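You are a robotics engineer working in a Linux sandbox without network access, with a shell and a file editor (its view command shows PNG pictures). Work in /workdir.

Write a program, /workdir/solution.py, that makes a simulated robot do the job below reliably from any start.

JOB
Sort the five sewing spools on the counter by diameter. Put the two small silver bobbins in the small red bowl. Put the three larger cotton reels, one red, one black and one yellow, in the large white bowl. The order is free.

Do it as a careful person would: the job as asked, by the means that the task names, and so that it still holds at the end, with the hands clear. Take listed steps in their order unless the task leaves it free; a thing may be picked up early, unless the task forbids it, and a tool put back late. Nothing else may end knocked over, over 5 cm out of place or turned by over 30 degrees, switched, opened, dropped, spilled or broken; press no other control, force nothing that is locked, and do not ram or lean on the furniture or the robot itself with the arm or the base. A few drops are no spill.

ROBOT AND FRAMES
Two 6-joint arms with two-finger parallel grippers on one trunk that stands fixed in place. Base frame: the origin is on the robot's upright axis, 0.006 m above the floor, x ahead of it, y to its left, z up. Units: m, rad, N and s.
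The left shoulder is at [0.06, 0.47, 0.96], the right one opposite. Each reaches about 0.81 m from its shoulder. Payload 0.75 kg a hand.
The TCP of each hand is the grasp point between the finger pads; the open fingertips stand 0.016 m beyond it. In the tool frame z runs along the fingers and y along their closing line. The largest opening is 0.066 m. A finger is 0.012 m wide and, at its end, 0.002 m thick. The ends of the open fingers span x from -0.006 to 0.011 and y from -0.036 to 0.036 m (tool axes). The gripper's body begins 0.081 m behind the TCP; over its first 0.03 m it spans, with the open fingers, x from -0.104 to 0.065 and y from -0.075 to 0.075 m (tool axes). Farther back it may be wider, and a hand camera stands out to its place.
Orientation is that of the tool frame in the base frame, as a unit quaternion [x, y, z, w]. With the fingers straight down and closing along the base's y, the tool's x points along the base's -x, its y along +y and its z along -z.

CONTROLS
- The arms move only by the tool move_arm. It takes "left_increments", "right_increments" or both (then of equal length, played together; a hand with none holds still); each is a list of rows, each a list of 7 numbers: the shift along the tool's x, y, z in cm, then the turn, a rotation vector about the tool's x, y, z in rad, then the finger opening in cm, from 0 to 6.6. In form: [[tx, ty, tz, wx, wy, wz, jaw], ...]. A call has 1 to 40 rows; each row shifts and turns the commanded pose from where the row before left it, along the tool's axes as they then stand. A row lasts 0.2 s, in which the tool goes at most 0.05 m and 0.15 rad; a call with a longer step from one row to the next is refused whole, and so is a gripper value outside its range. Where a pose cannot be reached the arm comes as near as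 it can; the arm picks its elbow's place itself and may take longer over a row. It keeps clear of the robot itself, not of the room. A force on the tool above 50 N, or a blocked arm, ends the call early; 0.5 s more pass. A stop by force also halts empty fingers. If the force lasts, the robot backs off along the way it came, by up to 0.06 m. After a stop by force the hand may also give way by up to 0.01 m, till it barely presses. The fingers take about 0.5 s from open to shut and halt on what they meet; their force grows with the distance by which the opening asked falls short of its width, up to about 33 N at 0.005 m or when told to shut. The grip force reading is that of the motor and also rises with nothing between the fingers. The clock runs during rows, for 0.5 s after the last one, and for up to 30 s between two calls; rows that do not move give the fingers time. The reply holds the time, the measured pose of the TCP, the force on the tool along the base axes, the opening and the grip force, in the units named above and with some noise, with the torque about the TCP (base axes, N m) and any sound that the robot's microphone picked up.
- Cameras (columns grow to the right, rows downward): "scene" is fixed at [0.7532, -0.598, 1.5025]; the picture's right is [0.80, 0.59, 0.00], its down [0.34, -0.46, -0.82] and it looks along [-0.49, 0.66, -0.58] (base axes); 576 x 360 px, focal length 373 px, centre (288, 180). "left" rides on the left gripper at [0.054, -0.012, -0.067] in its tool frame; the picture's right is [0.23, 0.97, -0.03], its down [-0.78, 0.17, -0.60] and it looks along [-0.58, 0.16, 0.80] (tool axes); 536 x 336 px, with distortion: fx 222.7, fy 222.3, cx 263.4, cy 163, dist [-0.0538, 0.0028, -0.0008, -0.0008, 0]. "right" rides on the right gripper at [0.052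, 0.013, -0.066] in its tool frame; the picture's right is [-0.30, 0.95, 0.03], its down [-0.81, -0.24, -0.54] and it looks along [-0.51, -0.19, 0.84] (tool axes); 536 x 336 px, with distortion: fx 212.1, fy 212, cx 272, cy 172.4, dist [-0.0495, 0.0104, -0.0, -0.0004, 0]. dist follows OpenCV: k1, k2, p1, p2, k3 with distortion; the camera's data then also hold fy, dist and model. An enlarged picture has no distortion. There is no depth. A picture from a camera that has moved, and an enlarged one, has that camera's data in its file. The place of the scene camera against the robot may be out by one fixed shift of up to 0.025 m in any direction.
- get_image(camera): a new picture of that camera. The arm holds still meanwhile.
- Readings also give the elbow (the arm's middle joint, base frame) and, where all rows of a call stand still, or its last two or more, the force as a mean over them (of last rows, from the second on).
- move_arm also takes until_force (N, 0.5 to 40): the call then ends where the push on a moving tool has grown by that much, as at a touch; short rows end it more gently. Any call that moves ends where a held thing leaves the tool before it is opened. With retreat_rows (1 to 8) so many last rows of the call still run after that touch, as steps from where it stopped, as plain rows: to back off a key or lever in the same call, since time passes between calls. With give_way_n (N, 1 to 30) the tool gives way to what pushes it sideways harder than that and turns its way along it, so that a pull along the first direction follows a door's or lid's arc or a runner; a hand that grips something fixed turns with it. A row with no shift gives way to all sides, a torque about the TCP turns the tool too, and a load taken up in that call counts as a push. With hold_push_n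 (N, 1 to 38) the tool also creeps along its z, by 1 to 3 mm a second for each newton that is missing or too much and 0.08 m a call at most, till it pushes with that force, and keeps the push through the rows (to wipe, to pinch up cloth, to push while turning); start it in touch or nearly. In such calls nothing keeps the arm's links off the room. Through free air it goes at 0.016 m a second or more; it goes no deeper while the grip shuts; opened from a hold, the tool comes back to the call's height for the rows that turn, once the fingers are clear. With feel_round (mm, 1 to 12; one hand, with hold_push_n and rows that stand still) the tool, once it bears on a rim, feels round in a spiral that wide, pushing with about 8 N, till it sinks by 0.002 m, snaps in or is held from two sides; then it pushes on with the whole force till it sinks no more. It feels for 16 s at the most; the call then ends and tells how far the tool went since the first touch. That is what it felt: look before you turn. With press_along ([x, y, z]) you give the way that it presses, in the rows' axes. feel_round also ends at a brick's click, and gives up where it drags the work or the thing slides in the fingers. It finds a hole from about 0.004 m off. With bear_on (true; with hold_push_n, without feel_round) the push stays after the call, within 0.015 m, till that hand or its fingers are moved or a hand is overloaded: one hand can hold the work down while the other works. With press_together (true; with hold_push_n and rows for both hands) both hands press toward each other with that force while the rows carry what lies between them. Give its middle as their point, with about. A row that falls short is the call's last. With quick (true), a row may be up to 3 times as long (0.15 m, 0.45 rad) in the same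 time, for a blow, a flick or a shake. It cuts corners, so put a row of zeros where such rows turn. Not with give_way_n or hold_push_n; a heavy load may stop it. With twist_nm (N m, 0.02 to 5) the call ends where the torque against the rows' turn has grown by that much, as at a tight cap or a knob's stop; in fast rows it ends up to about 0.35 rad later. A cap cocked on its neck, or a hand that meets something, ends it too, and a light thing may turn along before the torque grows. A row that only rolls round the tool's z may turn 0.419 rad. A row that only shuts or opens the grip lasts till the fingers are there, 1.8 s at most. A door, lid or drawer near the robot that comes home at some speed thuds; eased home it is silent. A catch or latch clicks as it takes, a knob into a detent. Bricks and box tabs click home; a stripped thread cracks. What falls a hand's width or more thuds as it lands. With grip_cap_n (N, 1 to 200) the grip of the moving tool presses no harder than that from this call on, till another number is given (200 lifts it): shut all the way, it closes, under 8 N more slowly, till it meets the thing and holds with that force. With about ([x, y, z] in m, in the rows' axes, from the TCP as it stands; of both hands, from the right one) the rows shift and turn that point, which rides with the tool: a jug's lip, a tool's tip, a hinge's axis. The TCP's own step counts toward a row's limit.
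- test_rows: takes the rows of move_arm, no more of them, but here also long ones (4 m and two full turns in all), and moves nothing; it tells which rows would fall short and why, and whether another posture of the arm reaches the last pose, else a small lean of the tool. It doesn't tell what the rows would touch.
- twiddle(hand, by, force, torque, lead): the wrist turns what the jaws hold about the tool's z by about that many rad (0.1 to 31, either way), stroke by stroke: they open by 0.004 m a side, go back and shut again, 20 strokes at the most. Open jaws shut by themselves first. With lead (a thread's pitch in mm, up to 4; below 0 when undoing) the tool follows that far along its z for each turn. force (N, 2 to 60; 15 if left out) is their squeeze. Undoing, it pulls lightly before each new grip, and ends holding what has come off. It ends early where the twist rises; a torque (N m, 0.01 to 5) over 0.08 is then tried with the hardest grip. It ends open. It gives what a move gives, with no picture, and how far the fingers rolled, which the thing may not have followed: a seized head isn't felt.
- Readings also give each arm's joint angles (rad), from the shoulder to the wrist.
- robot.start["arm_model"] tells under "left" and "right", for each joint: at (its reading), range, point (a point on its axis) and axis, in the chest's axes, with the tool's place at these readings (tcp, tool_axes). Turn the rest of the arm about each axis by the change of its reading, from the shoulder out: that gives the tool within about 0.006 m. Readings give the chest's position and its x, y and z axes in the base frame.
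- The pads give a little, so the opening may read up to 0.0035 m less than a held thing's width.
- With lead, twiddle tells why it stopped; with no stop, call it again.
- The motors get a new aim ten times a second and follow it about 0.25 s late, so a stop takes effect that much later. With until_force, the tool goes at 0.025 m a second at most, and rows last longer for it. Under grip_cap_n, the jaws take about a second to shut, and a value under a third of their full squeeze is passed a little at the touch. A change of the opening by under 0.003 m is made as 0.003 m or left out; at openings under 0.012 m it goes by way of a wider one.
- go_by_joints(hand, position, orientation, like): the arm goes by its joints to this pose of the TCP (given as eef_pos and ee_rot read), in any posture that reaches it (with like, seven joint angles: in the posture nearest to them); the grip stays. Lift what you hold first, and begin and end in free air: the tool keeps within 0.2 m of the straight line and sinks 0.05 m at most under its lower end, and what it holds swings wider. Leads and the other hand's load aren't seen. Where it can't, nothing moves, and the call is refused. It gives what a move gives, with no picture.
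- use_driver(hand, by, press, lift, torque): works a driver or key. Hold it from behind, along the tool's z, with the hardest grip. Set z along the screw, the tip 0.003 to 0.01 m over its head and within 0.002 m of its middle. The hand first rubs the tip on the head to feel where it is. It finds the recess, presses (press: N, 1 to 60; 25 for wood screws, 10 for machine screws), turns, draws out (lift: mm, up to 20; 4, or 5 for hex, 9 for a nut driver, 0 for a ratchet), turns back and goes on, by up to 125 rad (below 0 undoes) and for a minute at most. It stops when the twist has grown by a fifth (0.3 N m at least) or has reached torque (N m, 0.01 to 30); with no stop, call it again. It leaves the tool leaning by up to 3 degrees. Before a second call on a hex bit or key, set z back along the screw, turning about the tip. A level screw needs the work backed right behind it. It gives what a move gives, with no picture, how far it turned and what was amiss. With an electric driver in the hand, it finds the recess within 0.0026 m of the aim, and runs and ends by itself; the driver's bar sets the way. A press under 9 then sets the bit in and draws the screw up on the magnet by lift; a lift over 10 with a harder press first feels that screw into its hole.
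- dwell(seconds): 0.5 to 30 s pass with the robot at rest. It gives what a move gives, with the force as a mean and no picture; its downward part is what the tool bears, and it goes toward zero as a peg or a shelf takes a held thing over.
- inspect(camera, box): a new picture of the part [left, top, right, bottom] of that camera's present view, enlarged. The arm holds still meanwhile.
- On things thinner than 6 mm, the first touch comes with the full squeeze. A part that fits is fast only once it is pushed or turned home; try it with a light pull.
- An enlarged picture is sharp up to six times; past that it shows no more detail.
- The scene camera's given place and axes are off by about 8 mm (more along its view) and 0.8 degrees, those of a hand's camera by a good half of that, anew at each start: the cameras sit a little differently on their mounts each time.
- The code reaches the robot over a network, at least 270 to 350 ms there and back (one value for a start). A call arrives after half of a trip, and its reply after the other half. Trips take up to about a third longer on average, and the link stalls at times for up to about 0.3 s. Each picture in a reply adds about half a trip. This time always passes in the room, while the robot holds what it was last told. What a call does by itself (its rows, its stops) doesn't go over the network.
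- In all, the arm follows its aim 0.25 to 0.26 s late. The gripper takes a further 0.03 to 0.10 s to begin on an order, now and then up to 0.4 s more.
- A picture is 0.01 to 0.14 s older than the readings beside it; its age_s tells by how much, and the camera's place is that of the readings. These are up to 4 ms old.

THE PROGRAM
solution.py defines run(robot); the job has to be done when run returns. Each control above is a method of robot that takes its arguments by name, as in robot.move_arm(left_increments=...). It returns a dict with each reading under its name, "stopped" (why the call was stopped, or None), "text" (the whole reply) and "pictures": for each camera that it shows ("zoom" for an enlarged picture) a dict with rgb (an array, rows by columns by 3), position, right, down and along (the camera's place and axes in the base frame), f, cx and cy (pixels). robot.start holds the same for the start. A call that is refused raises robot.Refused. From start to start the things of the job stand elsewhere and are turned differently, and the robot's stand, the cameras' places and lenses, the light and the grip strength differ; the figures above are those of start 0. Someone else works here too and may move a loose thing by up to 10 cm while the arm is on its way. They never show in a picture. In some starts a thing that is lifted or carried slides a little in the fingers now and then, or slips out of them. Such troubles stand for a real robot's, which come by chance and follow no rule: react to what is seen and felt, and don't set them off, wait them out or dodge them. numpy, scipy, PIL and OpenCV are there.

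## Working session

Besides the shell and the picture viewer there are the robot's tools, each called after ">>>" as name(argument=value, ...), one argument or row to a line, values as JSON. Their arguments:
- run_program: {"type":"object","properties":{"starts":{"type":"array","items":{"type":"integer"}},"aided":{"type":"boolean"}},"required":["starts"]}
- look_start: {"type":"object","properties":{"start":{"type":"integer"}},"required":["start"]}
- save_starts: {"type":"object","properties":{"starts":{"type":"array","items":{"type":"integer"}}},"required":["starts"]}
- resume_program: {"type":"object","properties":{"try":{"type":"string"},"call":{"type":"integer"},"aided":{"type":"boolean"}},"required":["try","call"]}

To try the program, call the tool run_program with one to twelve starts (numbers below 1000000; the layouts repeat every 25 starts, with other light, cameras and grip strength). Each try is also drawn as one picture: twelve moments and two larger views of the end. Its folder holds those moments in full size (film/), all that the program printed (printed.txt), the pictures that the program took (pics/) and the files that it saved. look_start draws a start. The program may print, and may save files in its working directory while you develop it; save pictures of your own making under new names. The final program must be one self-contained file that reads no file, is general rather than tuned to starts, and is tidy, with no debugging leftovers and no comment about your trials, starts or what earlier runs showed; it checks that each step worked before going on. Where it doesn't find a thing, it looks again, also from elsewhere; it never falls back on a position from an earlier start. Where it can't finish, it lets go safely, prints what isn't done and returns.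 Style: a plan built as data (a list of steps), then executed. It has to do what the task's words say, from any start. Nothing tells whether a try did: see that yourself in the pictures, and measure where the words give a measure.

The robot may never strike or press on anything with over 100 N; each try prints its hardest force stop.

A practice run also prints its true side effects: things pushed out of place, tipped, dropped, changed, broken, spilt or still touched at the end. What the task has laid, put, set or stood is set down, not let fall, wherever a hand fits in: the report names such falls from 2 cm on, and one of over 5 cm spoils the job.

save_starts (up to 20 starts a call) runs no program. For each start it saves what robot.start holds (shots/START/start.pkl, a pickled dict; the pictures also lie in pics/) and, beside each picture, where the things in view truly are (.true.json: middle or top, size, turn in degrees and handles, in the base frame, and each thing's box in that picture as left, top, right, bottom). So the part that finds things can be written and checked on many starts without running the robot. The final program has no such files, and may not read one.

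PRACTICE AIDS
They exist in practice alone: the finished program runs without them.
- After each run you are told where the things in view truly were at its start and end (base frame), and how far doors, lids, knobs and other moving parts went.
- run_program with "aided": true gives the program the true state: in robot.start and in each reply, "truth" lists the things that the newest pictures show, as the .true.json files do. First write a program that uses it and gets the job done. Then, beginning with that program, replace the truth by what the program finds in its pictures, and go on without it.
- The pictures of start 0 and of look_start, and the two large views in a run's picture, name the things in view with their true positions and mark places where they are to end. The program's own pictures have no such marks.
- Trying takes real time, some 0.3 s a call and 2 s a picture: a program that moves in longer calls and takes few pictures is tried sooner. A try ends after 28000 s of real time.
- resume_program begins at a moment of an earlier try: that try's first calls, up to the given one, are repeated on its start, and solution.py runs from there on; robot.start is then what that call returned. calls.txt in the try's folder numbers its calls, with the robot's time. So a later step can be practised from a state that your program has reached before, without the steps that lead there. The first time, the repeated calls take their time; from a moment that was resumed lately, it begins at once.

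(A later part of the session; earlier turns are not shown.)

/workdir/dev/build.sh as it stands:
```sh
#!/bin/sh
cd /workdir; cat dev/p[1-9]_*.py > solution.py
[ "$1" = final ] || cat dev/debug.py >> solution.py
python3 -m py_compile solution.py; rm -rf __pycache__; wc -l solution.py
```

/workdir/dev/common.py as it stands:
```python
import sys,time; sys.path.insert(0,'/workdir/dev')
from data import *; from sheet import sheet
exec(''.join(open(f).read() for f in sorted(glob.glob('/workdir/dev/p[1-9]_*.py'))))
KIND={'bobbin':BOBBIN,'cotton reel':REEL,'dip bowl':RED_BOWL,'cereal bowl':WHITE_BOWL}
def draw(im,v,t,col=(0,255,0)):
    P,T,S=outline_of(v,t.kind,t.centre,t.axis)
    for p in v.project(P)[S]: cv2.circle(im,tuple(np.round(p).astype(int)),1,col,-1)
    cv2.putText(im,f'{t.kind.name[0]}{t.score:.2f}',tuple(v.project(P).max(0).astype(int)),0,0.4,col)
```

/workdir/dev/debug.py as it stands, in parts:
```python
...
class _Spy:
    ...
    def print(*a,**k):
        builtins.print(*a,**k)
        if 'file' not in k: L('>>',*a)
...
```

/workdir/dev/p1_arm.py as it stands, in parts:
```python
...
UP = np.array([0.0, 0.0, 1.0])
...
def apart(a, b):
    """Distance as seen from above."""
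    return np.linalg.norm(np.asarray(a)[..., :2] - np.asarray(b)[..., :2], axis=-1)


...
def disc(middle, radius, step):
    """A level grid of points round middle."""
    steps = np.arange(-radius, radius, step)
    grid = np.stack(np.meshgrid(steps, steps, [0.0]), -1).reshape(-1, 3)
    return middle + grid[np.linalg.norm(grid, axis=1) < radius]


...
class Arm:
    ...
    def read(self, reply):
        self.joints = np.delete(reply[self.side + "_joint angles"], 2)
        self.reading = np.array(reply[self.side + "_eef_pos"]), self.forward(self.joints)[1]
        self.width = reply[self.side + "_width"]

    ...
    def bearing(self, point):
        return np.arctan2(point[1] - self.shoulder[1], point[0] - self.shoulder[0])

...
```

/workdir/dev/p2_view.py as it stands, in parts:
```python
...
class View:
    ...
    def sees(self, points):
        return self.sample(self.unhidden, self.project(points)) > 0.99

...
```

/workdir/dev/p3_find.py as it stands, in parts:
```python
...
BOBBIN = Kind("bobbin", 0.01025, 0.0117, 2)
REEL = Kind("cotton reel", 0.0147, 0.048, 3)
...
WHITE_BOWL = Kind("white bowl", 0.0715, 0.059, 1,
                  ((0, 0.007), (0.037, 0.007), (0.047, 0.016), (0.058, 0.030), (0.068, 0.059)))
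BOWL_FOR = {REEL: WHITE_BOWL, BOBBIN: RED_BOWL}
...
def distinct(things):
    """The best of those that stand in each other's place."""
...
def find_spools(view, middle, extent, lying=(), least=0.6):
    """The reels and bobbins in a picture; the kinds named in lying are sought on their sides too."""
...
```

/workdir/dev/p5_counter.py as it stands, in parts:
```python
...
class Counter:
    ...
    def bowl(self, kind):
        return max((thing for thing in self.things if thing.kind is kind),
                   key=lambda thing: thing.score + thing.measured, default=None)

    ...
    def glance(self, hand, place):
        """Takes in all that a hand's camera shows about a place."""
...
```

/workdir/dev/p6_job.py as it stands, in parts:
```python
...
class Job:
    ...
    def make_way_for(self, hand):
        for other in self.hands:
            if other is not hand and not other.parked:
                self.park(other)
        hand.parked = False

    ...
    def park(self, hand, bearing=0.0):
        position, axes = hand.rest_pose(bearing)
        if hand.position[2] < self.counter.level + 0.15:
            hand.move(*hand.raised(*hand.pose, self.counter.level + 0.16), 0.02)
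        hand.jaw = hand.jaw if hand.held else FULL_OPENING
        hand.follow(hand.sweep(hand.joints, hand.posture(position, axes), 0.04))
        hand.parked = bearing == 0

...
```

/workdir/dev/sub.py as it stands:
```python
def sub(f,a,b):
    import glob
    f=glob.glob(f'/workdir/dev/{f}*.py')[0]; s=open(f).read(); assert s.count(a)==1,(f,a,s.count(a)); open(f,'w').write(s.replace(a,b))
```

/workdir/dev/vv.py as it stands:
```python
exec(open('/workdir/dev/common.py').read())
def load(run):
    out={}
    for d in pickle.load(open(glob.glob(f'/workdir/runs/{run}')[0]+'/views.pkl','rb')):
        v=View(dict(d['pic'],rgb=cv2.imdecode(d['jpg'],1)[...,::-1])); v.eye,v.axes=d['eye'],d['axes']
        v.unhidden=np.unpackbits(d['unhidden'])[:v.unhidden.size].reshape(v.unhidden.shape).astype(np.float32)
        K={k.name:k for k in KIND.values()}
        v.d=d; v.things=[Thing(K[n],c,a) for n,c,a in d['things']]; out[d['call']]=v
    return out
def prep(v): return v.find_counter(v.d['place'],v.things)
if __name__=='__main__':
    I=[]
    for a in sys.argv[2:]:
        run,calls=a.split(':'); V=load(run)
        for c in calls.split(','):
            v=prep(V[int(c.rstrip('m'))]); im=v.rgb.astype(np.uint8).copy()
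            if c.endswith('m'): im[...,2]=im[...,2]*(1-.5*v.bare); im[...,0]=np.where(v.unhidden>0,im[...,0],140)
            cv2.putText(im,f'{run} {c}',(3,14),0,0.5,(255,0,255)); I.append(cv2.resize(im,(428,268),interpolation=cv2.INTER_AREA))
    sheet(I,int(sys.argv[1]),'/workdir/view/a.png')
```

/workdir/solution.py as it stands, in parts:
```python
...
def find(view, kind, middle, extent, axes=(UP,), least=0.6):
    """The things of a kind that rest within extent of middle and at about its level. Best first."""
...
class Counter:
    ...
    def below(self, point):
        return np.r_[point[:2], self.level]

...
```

View /workdir/view/a.png

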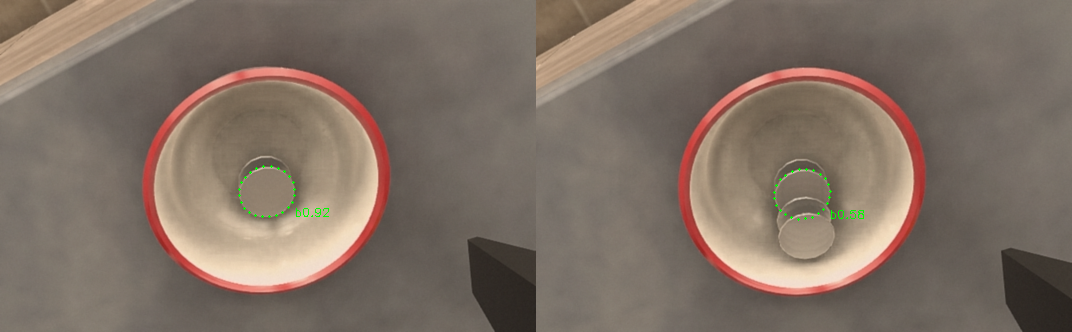

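```bash
cd /workdir; cat > dev/e1.py <<'E'
from sub import sub
sub('p5','''        found = [seen for seen in find_spools(zoom, floor, 0.6 * bowl.kind.radius, {kind}, 0.5) if seen.kind is kind]
''','''        found = distinct(seen for tier in (floor, floor + BOBBIN.height * UP)
                         for seen in find_spools(zoom, tier, 0.6 * bowl.kind.radius, {kind}, 0.5) if seen.kind is kind)
''')
sub('p5','''            spool.measured = ((spool.measured and not uncovered.sees(spool.top))
''','''            spool.measured = ((spool.measured and not uncovered.sees(disc(spool.top, 0.006, 0.002)).all())
''')
sub('p6','''        """Looks toward a place from high up, with the arm drawn back."""
        self.make_way_for(step.hand)
        self.park(step.hand, step.hand.sign * step.hand.bearing(step.place))
        self.counter.glance(step.hand, step.place)
''','''        """While a bowl is missing, looks toward a place from high up, with the arm drawn back."""
        if len(self.counter.bowls) < len(BOWL_FOR):
            self.make_way_for(step.hand)
            self.park(step.hand, step.hand.sign * step.hand.bearing(step.place))
            self.counter.glance(step.hand, step.place)
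''')
E
python3 dev/e1.py; rm dev/e1.py; sed -n '150,175p' runs/034_start8610/calls.txt | tr '\n' ';' | cut -c1-900; echo; cat > dev/t_tier.py <<'E'
exec(open('/workdir/dev/vv.py').read().split("if __name__")[0])
from multiprocessing import Pool
def do(run):
    out=[]
    for c,v in load(run).items():
        if 'count_in' not in v.d['by']: continue
        prep(v); pl=v.d['place'].copy(); pl[2]+=.007; v.crowded=True
        b=min([t for t in v.d['truth'] if 'bowl' in t['name']],key=lambda t:apart(t['centre'],pl)); bk=KIND[b['name']]
        kind=REEL if bk is WHITE_BOWL else BOBBIN
        n=sum(KIND.get(t['name']) is kind and apart(t['centre'],b['centre'])<bk.radius for t in v.d['truth'])
        F=distinct(s for tier in (pl,pl+BOBBIN.height*UP) for s in find_spools(v,tier,0.6*bk.radius,{kind},0.5) if s.kind is kind)
        out.append((run,c,kind.name,n,[(round(f.score,2),int(f.upright)) for f in F]))
    return out
if __name__=='__main__':
    R=[f.split('/')[-2] for p in sys.argv[1:] for f in sorted(glob.glob(f'/workdir/runs/{p}/views.pkl'))]
    with Pool(2) as p: O=sum(p.map(do,R,1),[])
    print(len(O),'views')
    for o in O:
        if o[3]!=len(o[4]): print(o)
E
timeout 570 python3 dev/t_tier.py '022_*' '023_*' '028_*' '029_*' '033_*'
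```

```text
150 341.9 s move_arm;151 342.4 s get_image;152 346.9 s inspect;153 349.0 s inspect;154 351.3 s inspect;155 353.2 s inspect;156 355.4 s inspect;157 356.9 s inspect;158 361.9 s move_arm;159 365.8 s move_arm;160 366.2 s get_image;161 370.8 s move_arm;162 371.2 s get_image;163 376.2 s move_arm;164 376.6 s get_image;165 380.8 s move_arm;166 381.2 s get_image;167 386.6 s move_arm;168 388.1 s move_arm;169 388.5 s get_image;170 389.9 s inspect;171 390.7 s inspect;172 393.1 s move_arm;173 394.8 s move_arm;174 395.1 s get_image;175 399.9 s move_arm;

217 views
('022_start28', 188, 'bobbin', np.int64(2), [(0.96, 1), (0.92, 1), (0.65, 0)])
('022_start31', 126, 'bobbin', np.int64(1), [(0.97, 1), (0.63, 0)])
('022_start31', 152, 'bobbin', np.int64(2), [(0.97, 1), (0.93, 1), (0.67, 0), (0.65, 0)])
('022_start33', 170, 'bobbin', np.int64(2), [(0.92, 1)])
('022_start34', 185, 'bobbin', np.int64(2), [(0.87, 1)])
('022_start36', 157, 'bobbin', np.int64(2), [(0.97, 1), (0.89, 1), (0.53, 1)])
('022_start37', 144, 'bobbin', np.int64(2), [(0.84, 1)])
('022_start38', 9, 'bobbin', np.int64(0), [(0.54, 1)])
('022_start41', 167, 'bobbin', np.int64(2), [(0.97, 1), (0.92, 1), (0.66, 0)])
('023_start30', 229, 'bobbin', np.int64(2), [(0.9, 1)])
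('023_start40', 10, 'bobbin', np.int64(0), [(0.53, 1)])
('023_start45', 142, 'bobbin', np.int64(1), [(0.98, 1), (0.65, 0)])
('023_start45', 171, 'bobbin', np.int64(2), [(0.97, 1), (0.96, 1), (0.69, 0), (0.65, 0)])
('023_start46', 141, 'bobbin', np.int64(2), [(0.93, 1), (0.9, 1), (0.63, 0)])
('023_start71', 145, 'bobbin', np.int64(2), [(0.9, 1)])
('028_start2985', 50, 'bobbin', np.int64(1), [(0.97, 1), (0.69, 0)])
('028_start2985', 143, 'bobbin', np.int64(2), [(0.86, 1), (0.71, 1), (0.67, 0), (0.65, 0)])
('028_start610', 156, 'bobbin', np.int64(1), [(0.81, 1), (0.62, 0)])
('029_start2948', 169, 'bobbin', np.int64(1), [(0.94, 1), (0.63, 0)])
('029_start2948', 195, 'bobbin', np.int64(2), [(0.87, 1)])
('029_start2985', 159, 'bobbin', np.int64(2), [(0.97, 1), (0.97, 1), (0.69, 0), (0.63, 0)])
```

```bash
cd /workdir; cat > dev/e1.py <<'E'
from sub import sub
sub('p5','''        floor = self.below(bowl.centre) + bowl.kind.inside[0][1] * UP
        found = distinct(seen for tier in (floor, floor + BOBBIN.height * UP)
                         for seen in find_spools(zoom, tier, 0.6 * bowl.kind.radius, {kind}, 0.5) if seen.kind is kind)
''','''        floor, extent = self.below(bowl.centre) + bowl.kind.inside[0][1] * UP, 0.6 * bowl.kind.radius
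        piled = find(zoom, kind, floor + kind.height * UP, extent, least=0.7) if kind is BOBBIN else []
        found = distinct(seen for seen in piled + find_spools(zoom, floor, extent, {kind}, 0.5) if seen.kind is kind)
''')
E
python3 dev/e1.py; rm dev/e1.py; python3 - <<'E'
s=open('/workdir/dev/t_tier.py').read()
s=s.replace("F=distinct(s for tier in (pl,pl+BOBBIN.height*UP) for s in find_spools(v,tier,0.6*bk.radius,{kind},0.5) if s.kind is kind)","if kind is REEL: continue\n        F=distinct(s for s in find(v,kind,pl+kind.height*UP,0.6*bk.radius,least=0.7)+find_spools(v,pl,0.6*bk.radius,{kind},0.5) if s.kind is kind)")
open('/workdir/dev/t_tier.py','w').write(s)
E
timeout 570 python3 dev/t_tier.py '022_*' '023_*' '028_*' '029_*' '033_*'; dev/build.sh final; awk 'length>120' solution.py; grep -c "open(\|pickle\|truth" solution.py; cp solution.py dev/final_v4.py; md5sum solution.py
```

```text
93 views
('022_start31', 152, 'bobbin', np.int64(2), [(0.97, 1), (0.93, 1), (0.65, 0), (0.64, 0)])
('022_start33', 170, 'bobbin', np.int64(2), [(0.92, 1)])
('022_start34', 185, 'bobbin', np.int64(2), [(0.87, 1)])
('022_start36', 157, 'bobbin', np.int64(2), [(0.97, 1), (0.89, 1), (0.53, 1)])
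('022_start37', 144, 'bobbin', np.int64(2), [(0.84, 1)])
('022_start38', 9, 'bobbin', np.int64(0), [(0.51, 1)])
('022_start41', 167, 'bobbin', np.int64(2), [(0.97, 1), (0.92, 1), (0.66, 0)])
('023_start30', 229, 'bobbin', np.int64(2), [(0.9, 1)])
('023_start45', 171, 'bobbin', np.int64(2), [(0.97, 1), (0.96, 1), (0.69, 0), (0.65, 0)])
('023_start46', 141, 'bobbin', np.int64(2), [(0.93, 1), (0.9, 1), (0.63, 0)])
('023_start71', 145, 'bobbin', np.int64(2), [(0.9, 1)])
('028_start2985', 50, 'bobbin', np.int64(1), [(0.97, 1), (0.69, 0)])
('028_start2985', 143, 'bobbin', np.int64(2), [(0.86, 1), (0.71, 1), (0.65, 0)])
('029_start2948', 169, 'bobbin', np.int64(1), [(0.94, 1), (0.63, 0)])
('029_start2948', 195, 'bobbin', np.int64(2), [(0.87, 1)])
('029_start2985', 159, 'bobbin', np.int64(2), [(0.97, 1), (0.97, 1), (0.69, 0), (0.63, 0)])
1603 solution.py
0
23f1bd831be18649626dc149fd468a76  solution.py
```

>>> run_program(
  starts=[10001,10102,10205,10306,10410,10511,10612,10714,10817,10919,11021,11123],
)

```text
start 10001: the program ran to its end; ended at 384 s after 178 calls; force stops 0; side effects: none; picture: runs/035_start10001/film.png
truly, at the start (base frame, m): bobbin middle [0.551, -0.069, 0.921], turned -37.0 degrees; dip bowl middle [0.521, -0.24, 0.936], turned 6.0 degrees; bobbin middle [0.424, 0.052, 0.921], turned 21.0 degrees; cotton reel middle [0.502, 0.016, 0.939], turned 179.0 degrees; cereal bowl middle [0.415, 0.289, 0.945], turned 176.0 degrees; cotton reel middle [0.55, -0.026, 0.939], turned -51.0 degrees; cotton reel middle [0.573, 0.118, 0.939], turned -137.0 degrees; milk jug middle [0.627, 0.223, 0.963], turned -130.0 degrees
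truly, at the end (base frame, m): bobbin middle [0.513, -0.241, 0.928], turned -55.0 degrees; dip bowl middle [0.522, -0.239, 0.936], turned 6.0 degrees; bobbin middle [0.534, -0.234, 0.928], turned -7.0 degrees; cotton reel middle [0.432, 0.288, 0.946], turned -176.0 degrees; cereal bowl middle [0.415, 0.289, 0.945], turned 176.0 degrees; cotton reel middle [0.404, 0.304, 0.946], turned -46.0 degrees; cotton reel middle [0.406, 0.271, 0.946], turned -57.0 degrees; single origin pod middle [0.599, 0.37, 0.934], turned -160.0 degrees; intense pod middle [0.615, 0.46, 0.934], turned 120.0 degrees; mild pod middle [0.623, 0.505, 0.934], turned 80.0 degrees; pod tray middle [0.633, 0.433, 0.921], turned -100.0 degrees; single origin pod middle [0.644, 0.361, 0.934], turned 0.0 degrees
truly, parts that move: baking cabinet top drawer slides from 0 (shut) to 420 (open) mm: 42.4 at the start, 42.4 to 42.4 on the way, 42.4 at the end
Step pick failed: the cotton reel has been moved.

start 10102: the program ran to its end; ended at 404 s after 181 calls; force stops 0; side effects: none; picture: runs/035_start10102/film.png
truly, at the start (base frame, m): bobbin middle [0.472, -0.137, 0.921], turned 127.0 degrees; dip bowl middle [0.347, -0.136, 0.935], turned 180.0 degrees; bobbin middle [0.467, 0.096, 0.921], turned -81.0 degrees; cotton reel middle [0.339, -0.038, 0.939], turned 38.0 degrees; cereal bowl middle [0.398, 0.271, 0.945], turned 86.0 degrees; cotton reel middle [0.53, 0.033, 0.939], turned -84.0 degrees; cotton reel middle [0.446, -0.033, 0.939], turned 131.0 degrees; batter jug middle [0.602, -0.575, 0.965], turned 117.0 degrees; coffee mill crank middle [0.606, -0.879, 1.074], turned to -0.0 degrees (shut 0.0, open 360.0); milk jug middle [0.592, 0.278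, 0.963], turned -167.0 degrees; hand coffee mill middle [0.609, -0.823, 0.981], turned -93.0 degrees; coffee mill drawer middle [0.599, -0.822, 0.942], slid to 0.0 (shut 0.0, open 0.06); orange half middle [0.586, -0.063, 0.94], turned 38.0 degrees
truly, at the end (base frame, m): bobbin middle [0.356, -0.121, 0.928], turned 137.0 degrees; dip bowl middle [0.349, -0.131, 0.935], turned -180.0 degrees; bobbin middle [0.343, -0.138, 0.928], turned -106.0 degrees; cotton reel middle [0.42, 0.271, 0.946], turned 71.0 degrees; cereal bowl middle [0.4, 0.271, 0.945], turned 86.0 degrees; cotton reel middle [0.389, 0.288, 0.946], turned -119.0 degrees; cotton reel middle [0.385, 0.254, 0.946], turned -157.0 degrees; egg middle [0.592, -0.384, 0.951], turned 177.0 degrees; batter jug middle [0.602, -0.575, 0.965], turned 117.0 degrees; decaf pod middle [0.614, 0.436, 0.934], turned 167.0 degrees; intense pod middle [0.616, 0.481, 0.934], turned 127.0 degrees; egg middle [0.603, -0.332, 0.951], turned 127.0 degrees; single origin pod middle [0.611, 0.39, 0.934], turned -153.0 degrees; mild pod middle [0.619, 0.527, 0.934], turned 87.0 degrees; milk jug middle [0.592, 0.278, 0.963], turned -167.0 degrees; pod tray middle [0.638, 0.457, 0.921], turned -93.0 degrees
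truly, parts that move: coffee mill crank turns from 0 (shut) to 360 (open) degrees: -0 at the start, -0 to -0 on the way, -0 at the end; coffee mill drawer slides from 0 (shut) to 60 (open) mm: 0 at the start, 0 to 0 on the way, 0 at the end; baking cabinet top drawer slides from 0 (shut) to 420 (open) mm: 0 at the start, 0 to 0 on the way, 0 at the end
Step check_bowl failed: the right hand cannot get a view of that place.
Step check_bowl failed: the white bowl is not where it was thought to be.

start 10205: the program ran to its end; ended at 581 s after 261 calls; force stops 0; side effects: none; picture: runs/035_start10205/film.png
truly, at the start (base frame, m): bobbin middle [0.546, -0.151, 0.92], turned -5.0 degrees; dip bowl middle [0.587, -0.241, 0.935], turned -101.0 degrees; bobbin middle [0.49, 0.095, 0.92], turned -127.0 degrees; cotton reel middle [0.684, -0.083, 0.938], turned -42.0 degrees; cereal bowl middle [0.517, 0.214, 0.944], turned -178.0 degrees; cotton reel middle [0.592, 0.078, 0.938], turned -163.0 degrees; cotton reel middle [0.641, -0.152, 0.938], turned 63.0 degrees
truly, at the end (base frame, m): bobbin middle [0.573, -0.247, 0.927], turned -5.0 degrees; dip bowl middle [0.583, -0.242, 0.935], turned -100.0 degrees; bobbin middle [0.595, -0.238, 0.927], turned -82.0 degrees; cotton reel middle [0.505, 0.226, 0.945], turned -65.0 degrees; cereal bowl middle [0.517, 0.214, 0.944], turned -178.0 degrees; cotton reel middle [0.508, 0.195, 0.945], turned -83.0 degrees; cotton reel middle [0.541, 0.218, 0.945], turned 99.0 degrees
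truly, parts that move: baking cabinet top drawer slides from 0 (shut) to 420 (open) mm: 0 at the start, 0 to 0 on the way, 0 at the end
Step set_down failed: the place for the cotton reel does not keep still.

start 10306: the program ran to its end; ended at 312 s after 149 calls; force stops 0; side effects: none; picture: runs/035_start10306/film.png
truly, at the start (base frame, m): bobbin middle [0.366, 0.013, 0.911], turned 69.0 degrees; dip bowl middle [0.381, -0.185, 0.926], turned -5.0 degrees; bobbin middle [0.331, 0.063, 0.911], turned 114.0 degrees; cotton reel middle [0.575, 0.161, 0.93], turned 78.0 degrees; cereal bowl middle [0.399, 0.333, 0.935], turned 47.0 degrees; cotton reel middle [0.427, 0.072, 0.93], turned 24.0 degrees; cotton reel middle [0.38, -0.05, 0.93], turned 47.0 degrees; small water jug middle [0.589, -0.107, 0.941], turned 134.0 degrees; orange half middle [0.646, 0.084, 0.93], turned 108.0 degrees; milk jug middle [0.665, 0.237, 0.953], turned -174.0 degrees; single origin pod middle [0.578, 0.43, 0.924], turned -167.0 degrees; soda bottle middle [0.699, -0.147, 1.015], turned -52.0 degrees
truly, at the end (base frame, m): bobbin middle [0.375, -0.192, 0.919], turned 6.0 degrees; dip bowl middle [0.381, -0.185, 0.926], turned -5.0 degrees; bobbin middle [0.391, -0.177, 0.919], turned 19.0 degrees; cotton reel middle [0.385, 0.351, 0.936], turned 80.0 degrees; cereal bowl middle [0.399, 0.333, 0.935], turned 47.0 degrees; cotton reel middle [0.417, 0.336, 0.937], turned 65.0 degrees; cotton reel middle [0.389, 0.313, 0.937], turned 155.0 degrees; single origin pod middle [0.578, 0.43, 0.924], turned -167.0 degrees; decaf pod middle [0.591, 0.474, 0.924], turned 153.0 degrees; egg middle [0.597, -0.439, 0.942], turned 162.0 degrees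; intense pod middle [0.605, 0.518, 0.924], turned 113.0 degrees; batter jug middle [0.611, -0.569, 0.956], turned 117.0 degrees; egg middle [0.622, -0.391, 0.942], turned 112.0 degrees; single origin pod middle [0.622, 0.416, 0.924], turned -7.0 degrees; mild pod middle [0.618, 0.562, 0.924], turned 73.0 degrees; pod tray middle [0.62, 0.489, 0.911], turned -107.0 degrees
truly, parts that move: milk frother start button slides from 0 (shut) to 2 (open) mm: -0 at the start, -0 to -0 on the way, -0 at the end

start 10410: the program ran to its end; ended at 348 s after 158 calls; force stops 0; side effects: none; picture: runs/035_start10410/film.png
truly, at the start (base frame, m): bobbin middle [0.287, -0.733, 0.926], turned 105.0 degrees; dip bowl middle [0.208, -0.641, 0.94], turned -102.0 degrees; bobbin middle [0.488, -0.464, 0.926], turned 115.0 degrees; cotton reel middle [0.383, -0.55, 0.944], turned -5.0 degrees; cereal bowl middle [0.582, -0.324, 0.949], turned 51.0 degrees; cotton reel middle [0.458, -0.667, 0.944], turned -51.0 degrees; cotton reel middle [0.373, -0.682, 0.944], turned -108.0 degrees; orange half middle [0.556, -0.622, 0.945], turned 88.0 degrees; milk jug middle [0.635, -0.489, 0.967], turned 136.0 degrees; fruit board middle [0.554, -0.662, 0.924], turned 88.0 degrees
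truly, at the end (base frame, m): bobbin middle [0.22, -0.645, 0.933], turned 109.0 degrees; dip bowl middle [0.212, -0.637, 0.94], turned -101.0 degrees; bobbin middle [0.204, -0.63, 0.933], turned 66.0 degrees; cereal bowl middle [0.582, -0.324, 0.949], turned 51.0 degrees; cotton reel middle [0.567, -0.318, 0.951], turned -72.0 degrees; cotton reel middle [0.588, -0.343, 0.951], turned -20.0 degrees; orange half middle [0.556, -0.622, 0.945], turned 88.0 degrees; milk jug middle [0.635, -0.489, 0.967], turned 136.0 degrees; fruit board middle [0.554, -0.662, 0.924], turned 88.0 degrees; orange half middle [0.553, -0.702, 0.945], turned 88.0 degrees
truly, parts that move: baking cabinet top drawer slides from 0 (shut) to 420 (open) mm: 60.7 at the start, 60.7 to 60.7 on the way, 60.7 at the end
Step check_bowl failed: the white bowl is not where it was thought to be.

start 10511: the program ran to its end; ended at 326 s after 151 calls; force stops 0; side effects: none; picture: runs/035_start10511/film.png
truly, at the start (base frame, m): bobbin middle [0.342, 0.083, 0.92], turned 26.0 degrees; dip bowl middle [0.397, -0.073, 0.935], turned -33.0 degrees; bobbin middle [0.354, 0.218, 0.92], turned 83.0 degrees; cotton reel middle [0.574, 0.269, 0.938], turned 172.0 degrees; cereal bowl middle [0.432, 0.463, 0.944], turned 18.0 degrees; cotton reel middle [0.371, 0.167, 0.938], turned -58.0 degrees; cotton reel middle [0.536, 0.159, 0.938], turned 40.0 degrees; single origin pod middle [0.581, 0.53, 0.933], turned -147.0 degrees; decaf pod middle [0.578, 0.576, 0.933], turned 173.0 degrees; intense pod middle [0.576, 0.622, 0.933], turned 133.0 degrees; single origin pod middle [0.627, 0.533, 0.933], turned 13.0 degrees; milk jug middle [0.651, 0.395, 0.962],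 turned 166.0 degrees; decaf pod middle [0.624, 0.579, 0.933], turned -27.0 degrees; pod tray middle [0.6, 0.6, 0.92], turned -87.0 degrees; mild pod middle [0.573, 0.668, 0.933], turned 93.0 degrees; intense pod middle [0.621, 0.625, 0.933], turned -67.0 degrees
truly, at the end (base frame, m): bobbin middle [0.394, -0.062, 0.927], turned 60.0 degrees; dip bowl middle [0.395, -0.073, 0.935], turned -33.0 degrees; bobbin middle [0.402, -0.083, 0.927], turned 76.0 degrees; cotton reel middle [0.43, 0.44, 0.945], turned -126.0 degrees; cereal bowl middle [0.432, 0.463, 0.944], turned 18.0 degrees; cotton reel middle [0.451, 0.474, 0.945], turned 3.0 degrees; cotton reel middle [0.416, 0.473, 0.945], turned 44.0 degrees; single origin pod middle [0.581, 0.53, 0.933], turned -147.0 degrees; decaf pod middle [0.578, 0.576, 0.933], turned 173.0 degrees; intense pod middle [0.576, 0.622, 0.933], turned 133.0 degrees; single origin pod middle [0.627, 0.533, 0.933], turned 13.0 degrees; mild pod middle [0.573, 0.668, 0.933], turned 93.0 degrees; pod tray middle [0.6, 0.6, 0.92], turned -87.0 degrees; decaf pod middle [0.624, 0.579, 0.933], turned -27.0 degrees; intense pod middle [0.621, 0.625, 0.933], turned -67.0 degrees; milk jug middle [0.651, 0.395, 0.962], turned 166.0 degrees
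truly, parts that move: baking cabinet top drawer slides from 0 (shut) to 420 (open) mm: 0 at the start, 0 to 0 on the way, 0 at the end; milk frother start button slides from 0 (shut) to 2 (open) mm: -0 at the start, -0 to -0 on the way, -0 at the end

start 10612: the program ran to its end; ended at 338 s after 154 calls; force stops 0; side effects: none; picture: runs/035_start10612/film.png
truly, at the start (base frame, m): bobbin middle [0.392, 0.144, 0.919], turned -90.0 degrees; dip bowl middle [0.519, -0.015, 0.933], turned 114.0 degrees; bobbin middle [0.519, 0.15, 0.919], turned -25.0 degrees; cotton reel middle [0.395, 0.273, 0.937], turned -129.0 degrees; cereal bowl middle [0.354, 0.407, 0.942], turned -170.0 degrees; cotton reel middle [0.468, 0.089, 0.937], turned 26.0 degrees; cotton reel middle [0.512, 0.081, 0.937], turned -110.0 degrees; milk jug middle [0.599, 0.437, 0.96], turned -163.0 degrees; single origin pod middle [0.588, 0.537, 0.932], turned -146.0 degrees
truly, at the end (base frame, m): bobbin middle [0.525, -0.02, 0.926], turned -91.0 degrees; dip bowl middle [0.517, -0.013, 0.933], turned 115.0 degrees; bobbin middle [0.524, -0.022, 0.938], turned -38.0 degrees; cotton reel middle [0.374, 0.414, 0.944], turned -93.0 degrees; cereal bowl middle [0.353, 0.407, 0.942], turned -170.0 degrees; cotton reel middle [0.347, 0.386, 0.944], turned 90.0 degrees; cotton reel middle [0.338, 0.421, 0.944], turned -118.0 degrees; milk jug middle [0.599, 0.437, 0.96], turned -163.0 degrees; single origin pod middle [0.588, 0.537, 0.932], turned -146.0 degrees; decaf pod middle [0.584, 0.583, 0.932], turned 174.0 degrees; intense pod middle [0.581, 0.628, 0.932], turned 134.0 degrees; mild pod middle [0.577, 0.674, 0.932], turned 94.0 degrees; pod tray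 middle [0.605, 0.607, 0.919], turned -86.0 degrees; intense pod middle [0.626, 0.632, 0.932], turned -66.0 degrees; mild pod middle [0.623, 0.678, 0.932], turned -106.0 degrees
truly, parts that move: baking cabinet top drawer slides from 0 (shut) to 420 (open) mm: 0 at the start, 0 to 0 on the way, 0 at the end
Step pick failed: the cotton reel is not where it was thought to be.

start 10714: the program ran to its end; ended at 423 s after 195 calls; force stops 0; side effects: none; picture: runs/035_start10714/film.png
truly, at the start (base frame, m): bobbin middle [0.532, -0.148, 0.917], turned 112.0 degrees; dip bowl middle [0.357, -0.175, 0.931], turned 163.0 degrees; bobbin middle [0.467, 0.088, 0.917], turned 107.0 degrees; cotton reel middle [0.553, 0.119, 0.935], turned 171.0 degrees; cereal bowl middle [0.41, 0.319, 0.94], turned 160.0 degrees; cotton reel middle [0.523, -0.074, 0.935], turned -126.0 degrees; cotton reel middle [0.377, 0.096, 0.935], turned -175.0 degrees; milk jug middle [0.581, 0.227, 0.958], turned 127.0 degrees; small water jug middle [0.601, -0.211, 0.946], turned -152.0 degrees; orange half middle [0.628, -0.076, 0.936], turned 85.0 degrees; orange half middle [0.635, 0.003, 0.936], turned 85.0 degrees; fruit board middle [0.632, -0.036, 0.915], turned 85.0 degrees
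truly, at the end (base frame, m): bobbin middle [0.348, -0.178, 0.924], turned 152.0 degrees; dip bowl middle [0.358, -0.173, 0.931], turned 163.0 degrees; bobbin middle [0.366, -0.164, 0.924], turned 83.0 degrees; cotton reel middle [0.399, 0.336, 0.942], turned 136.0 degrees; cereal bowl middle [0.41, 0.319, 0.94], turned 160.0 degrees; cotton reel middle [0.401, 0.3, 0.942], turned -27.0 degrees; cotton reel middle [0.432, 0.321, 0.942], turned -146.0 degrees; egg middle [0.591, -0.439, 0.947], turned -174.0 degrees; mild pod middle [0.584, 0.507, 0.93], turned 93.0 degrees; intense pod middle [0.587, 0.461, 0.93], turned 133.0 degrees; decaf pod middle [0.59, 0.415, 0.93], turned 173.0 degrees; egg middle [0.595, -0.386, 0.947], turned 136.0 degrees; single origin pod middle [0.592, 0.369, 0.93], turned -147.0 degrees; egg middle [0.599, -0.333, 0.947], turned 84.0 degrees; pod tray middle [0.611, 0.44, 0.917], turned -87.0 degrees; mild pod middle [0.63, 0.51, 0.93], turned -107.0 degrees
truly, parts that move: baking cabinet top drawer slides from 0 (shut) to 420 (open) mm: 0 at the start, 0 to 0 on the way, 0 at the end

start 10817: the program ran to its end; ended at 342 s after 165 calls; force stops 0; side effects: none; picture: runs/035_start10817/film.png
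truly, at the start (base frame, m): bobbin middle [0.492, -0.033, 0.914], turned -121.0 degrees; dip bowl middle [0.451, -0.237, 0.929], turned 5.0 degrees; bobbin middle [0.466, 0.067, 0.914], turned 151.0 degrees; cotton reel middle [0.661, 0.157, 0.933], turned 170.0 degrees; cereal bowl middle [0.438, 0.26, 0.938], turned 109.0 degrees; cotton reel middle [0.532, 0.117, 0.933], turned -10.0 degrees; cotton reel middle [0.427, 0.089, 0.933], turned 102.0 degrees; batter jug middle [0.601, -0.544, 0.959], turned 115.0 degrees; egg middle [0.615, -0.378, 0.945], turned -176.0 degrees; egg middle [0.62, -0.325, 0.945], turned 134.0 degrees; egg middle [0.625, -0.272, 0.944], turned 83.0 degrees; egg tray middle [0.647, -0.328, 0.916], turned -95.0 degrees
truly, at the end (base frame, m): bobbin middle [0.459, -0.233, 0.921], turned -129.0 degrees; dip bowl middle [0.451, -0.237, 0.929], turned 5.0 degrees; bobbin middle [0.441, -0.245, 0.921], turned 124.0 degrees; cotton reel middle [0.433, 0.269, 0.939], turned 135.0 degrees; cereal bowl middle [0.438, 0.26, 0.938], turned 109.0 degrees; cotton reel middle [0.426, 0.24, 0.939], turned 24.0 degrees; cotton reel middle [0.461, 0.258, 0.939], turned 136.0 degrees; batter jug middle [0.601, -0.544, 0.959], turned 115.0 degrees; intense pod middle [0.622, 0.486, 0.927], turned 137.0 degrees; mild pod middle [0.616, 0.532, 0.927], turned 97.0 degrees; egg middle [0.615, -0.378, 0.945], turned -176.0 degrees; decaf pod middle [0.627, 0.44, 0.927], turned 177.0 degrees; single origin pod middle [0.633, 0.395, 0.927], turned -143.0 degrees; egg middle [0.62, -0.325, 0.945], turned 134.0 degrees; pod tray middle [0.648, 0.466, 0.914], turned -83.0 degrees; intense pod middle [0.668, 0.492, 0.927], turned -63.0 degrees
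truly, parts that move: milk frother start button slides from 0 (shut) to 2 (open) mm: -0 at the start, -0 to -0 on the way, -0 at the end

start 10919: the program ran to its end; ended at 401 s after 187 calls; force stops 0; side effects: none; picture: runs/035_start10919/film.png
truly, at the start (base frame, m): bobbin middle [0.436, 0.094, 0.908], turned -173.0 degrees; dip bowl middle [0.471, -0.137, 0.922], turned -179.0 degrees; bobbin middle [0.332, 0.178, 0.908], turned 56.0 degrees; cotton reel middle [0.379, 0.157, 0.926], turned 67.0 degrees; cereal bowl middle [0.434, 0.366, 0.932], turned 10.0 degrees; cotton reel middle [0.536, 0.05, 0.926], turned 57.0 degrees; cotton reel middle [0.544, 0.148, 0.926], turned -76.0 degrees; milk jug middle [0.576, 0.288, 0.95], turned -178.0 degrees; egg middle [0.577, -0.354, 0.938], turned -174.0 degrees; batter jug middle [0.607, -0.506, 0.952], turned 117.0 degrees; egg middle [0.583, -0.247, 0.938], turned 85.0 degrees; egg tray middle [0.607, -0.303, 0.91], turned -93.0 degrees; egg middle [0.634, -0.304, 0.939], turned -73.0 degrees; small water jug middle [0.563, -0.062, 0.937], turned 157.0 degrees
truly, at the end (base frame, m): bobbin middle [0.469, -0.143, 0.915], turned -168.0 degrees; dip bowl middle [0.473, -0.134, 0.922], turned 179.0 degrees; bobbin middle [0.481, -0.126, 0.915], turned 32.0 degrees; cotton reel middle [0.455, 0.368, 0.933], turned 99.0 degrees; cereal bowl middle [0.434, 0.364, 0.932], turned 10.0 degrees; cotton reel middle [0.419, 0.378, 0.933], turned 55.0 degrees; cotton reel middle [0.43, 0.344, 0.933], turned -3.0 degrees; mild pod middle [0.54, 0.587, 0.921], turned 130.0 degrees; intense pod middle [0.57, 0.552, 0.921], turned 170.0 degrees; egg middle [0.577, -0.354, 0.938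], turned -174.0 degrees; decaf pod middle [0.599, 0.517, 0.921], turned -150.0 degrees; batter jug middle [0.607, -0.506, 0.952], turned 117.0 degrees; mild pod middle [0.575, 0.617, 0.921], turned -70.0 degrees; intense pod middle [0.605, 0.582, 0.921], turned -30.0 degrees; milk jug middle [0.576, 0.288, 0.95], turned -178.0 degrees; pod tray middle [0.602, 0.55, 0.908], turned -50.0 degrees
truly, parts that move: milk frother start button slides from 0 (shut) to 2 (open) mm: -0 at the start, -0 to -0 on the way, -0 at the end; baking cabinet top drawer slides from 0 (shut) to 420 (open) mm: 0 at the start, 0 to 0 on the way, 0 at the end

start 11021: the program ran to its end; ended at 293 s after 145 calls; force stops 0; side effects: none; picture: runs/035_start11021/film.png
truly, at the start (base frame, m): bobbin middle [0.297, 0.123, 0.926], turned -147.0 degrees; dip bowl middle [0.36, -0.059, 0.94], turned -90.0 degrees; bobbin middle [0.279, 0.171, 0.926], turned -137.0 degrees; cotton reel middle [0.455, 0.213, 0.944], turned -138.0 degrees; cereal bowl middle [0.334, 0.384, 0.949], turned -104.0 degrees; cotton reel middle [0.435, 0.105, 0.944], turned -173.0 degrees; cotton reel middle [0.404, 0.262, 0.944], turned 97.0 degrees; milk jug middle [0.565, 0.347, 0.967], turned -126.0 degrees; orange half middle [0.585, 0.197, 0.945], turned 70.0 degrees; single origin pod middle [0.506, 0.571, 0.939], turned -147.0 degrees; orange half middle [0.558, 0.121, 0.945], turned 70.0 degrees; fruit board middle [0.571, 0.159, 0.924], turned 70.0 degrees; single origin pod middle [0.552, 0.573, 0.939], turned 13.0 degrees; decaf pod middle [0.504, 0.617, 0.939], turned 173.0 degrees; batter jug middle [0.67, -0.404, 0.97], turned 126.0 degrees; small glass middle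 [0.683, 0.351, 0.96], turned 50.0 degrees
truly, at the end (base frame, m): bobbin middle [0.364, -0.073, 0.945], turned -153.0 degrees; dip bowl middle [0.362, -0.061, 0.94], turned -91.0 degrees; bobbin middle [0.366, -0.071, 0.933], turned -144.0 degrees; cotton reel middle [0.332, 0.362, 0.951], turned -67.0 degrees; cereal bowl middle [0.334, 0.384, 0.949], turned -104.0 degrees; cotton reel middle [0.321, 0.396, 0.951], turned 166.0 degrees; cotton reel middle [0.353, 0.388, 0.951], turned 128.0 degrees; single origin pod middle [0.506, 0.571, 0.939], turned -147.0 degrees; decaf pod middle [0.504, 0.617, 0.939], turned 173.0 degrees; single origin pod middle [0.552, 0.573, 0.939], turned 13.0 degrees; intense pod middle [0.502, 0.663, 0.939], turned 133.0 degrees; milk jug middle [0.565, 0.347, 0.967], turned -126.0 degrees; decaf pod middle [0.55, 0.619, 0.939], turned -27.0 degrees; pod tray middle [0.526, 0.641, 0.926], turned -87.0 degrees; mild pod middle [0.5, 0.709, 0.939], turned 93.0 degrees; intense pod middle [0.548, 0.665, 0.939], turned -67.0 degrees
truly, parts that move: baking cabinet top drawer slides from 0 (shut) to 420 (open) mm: 0 at the start, 0 to 0 on the way, 0 at the end

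start 11123: the program ran to its end; ended at 422 s after 193 calls; force stops 0; side effects: none; picture: runs/035_start11123/film.png
truly, at the start (base frame, m): bobbin middle [0.486, -0.173, 0.915], turned 156.0 degrees; dip bowl middle [0.491, -0.279, 0.929], turned -39.0 degrees; bobbin middle [0.464, -0.091, 0.915], turned -141.0 degrees; cotton reel middle [0.559, -0.188, 0.933], turned -115.0 degrees; cereal bowl middle [0.478, 0.135, 0.939], turned 76.0 degrees; cotton reel middle [0.551, -0.054, 0.933], turned 6.0 degrees; cotton reel middle [0.478, -0.039, 0.933], turned 89.0 degrees; mild pod middle [0.614, 0.354, 0.928], turned 137.0 degrees; fridge door middle [0.451, 0.848, 1.261], turned to 0.0 degrees (shut 0.0, open 112.0); mild pod middle [0.646, 0.388, 0.928], turned -63.0 degrees; intense pod middle [0.648, 0.323, 0.928], turned 177.0 degrees
truly, at the end (base frame, m): bobbin middle [0.506, -0.271, 0.922], turned 124.0 degrees; dip bowl middle [0.493, -0.277, 0.929], turned -39.0 degrees; bobbin middle [0.485, -0.28, 0.922], turned -163.0 degrees; cotton reel middle [0.5, 0.131, 0.94], turned -37.0 degrees; cereal bowl middle [0.478, 0.135, 0.939], turned 76.0 degrees; cotton reel middle [0.473, 0.154, 0.94], turned 0.0 degrees; cotton reel middle [0.463, 0.12, 0.94], turned 143.0 degrees; egg middle [0.618, -0.542, 0.945], turned 154.0 degrees; mild pod middle [0.614, 0.354, 0.928], turned 137.0 degrees; egg middle [0.649, -0.498, 0.945], turned 104.0 degrees; mild pod middle [0.646, 0.388, 0.928], turned -63.0 degrees; egg middle [0.68, -0.455, 0.945], turned 52.0 degrees; intense pod middle [0.648, 0.323, 0.928], turned 177.0 degrees; egg tray middle [0.671, -0.515, 0.917], turned -126.0 degrees; egg middle [0.693, -0.53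, 0.946], turned -106.0 degrees
truly, parts that move: fridge door turns from 0 (shut) to 112 (open) degrees: 0 at the start, 0 to 0 on the way, 0 at the end; baking cabinet top drawer slides from 0 (shut) to 420 (open) mm: 0 at the start, 0 to 0 on the way, 0 at the end
```

```bash
cd /workdir; md5sum solution.py runs/035_start10410/solution.py; grep -n "#" solution.py | grep -iv "^[0-9]*:# ---" | cut -c1-60 | wc -l; grep -in "trial\|debug\|earlier run\|layout\|start [0-9]" solution.py; python3 - <<'E'
import cv2,numpy as np,glob
fs=sorted(glob.glob('runs/035_start10410/pics/*_zoom.png'))[-13:]+sorted(glob.glob('runs/035_start10410/film/*.png'))[-2:]
ims=[cv2.resize(cv2.imread(f),(220,138)) for f in fs]
cv2.imwrite('view/a.png',np.vstack([np.hstack(ims[i:i+5]) for i in range(0,15,5)]))
E
```

```text
23f1bd831be18649626dc149fd468a76  solution.py
23f1bd831be18649626dc149fd468a76  runs/035_start10410/solution.py
30
```

View /workdir/view/a.png

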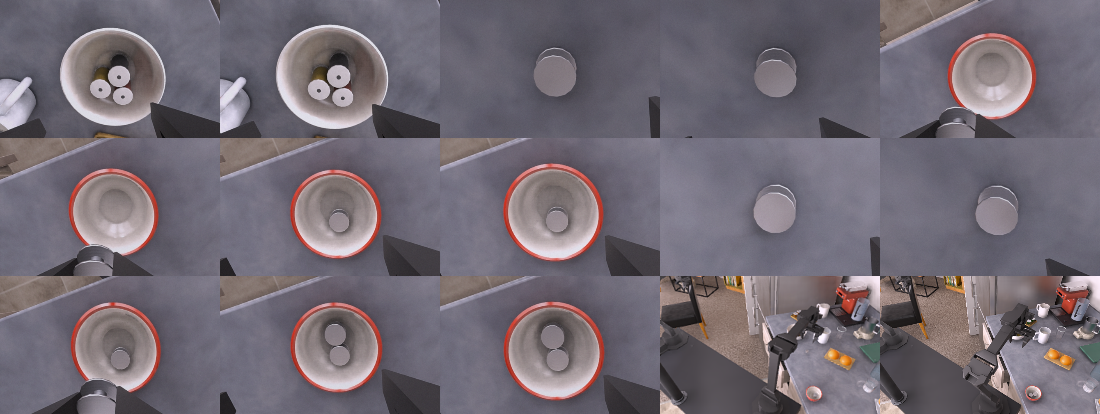

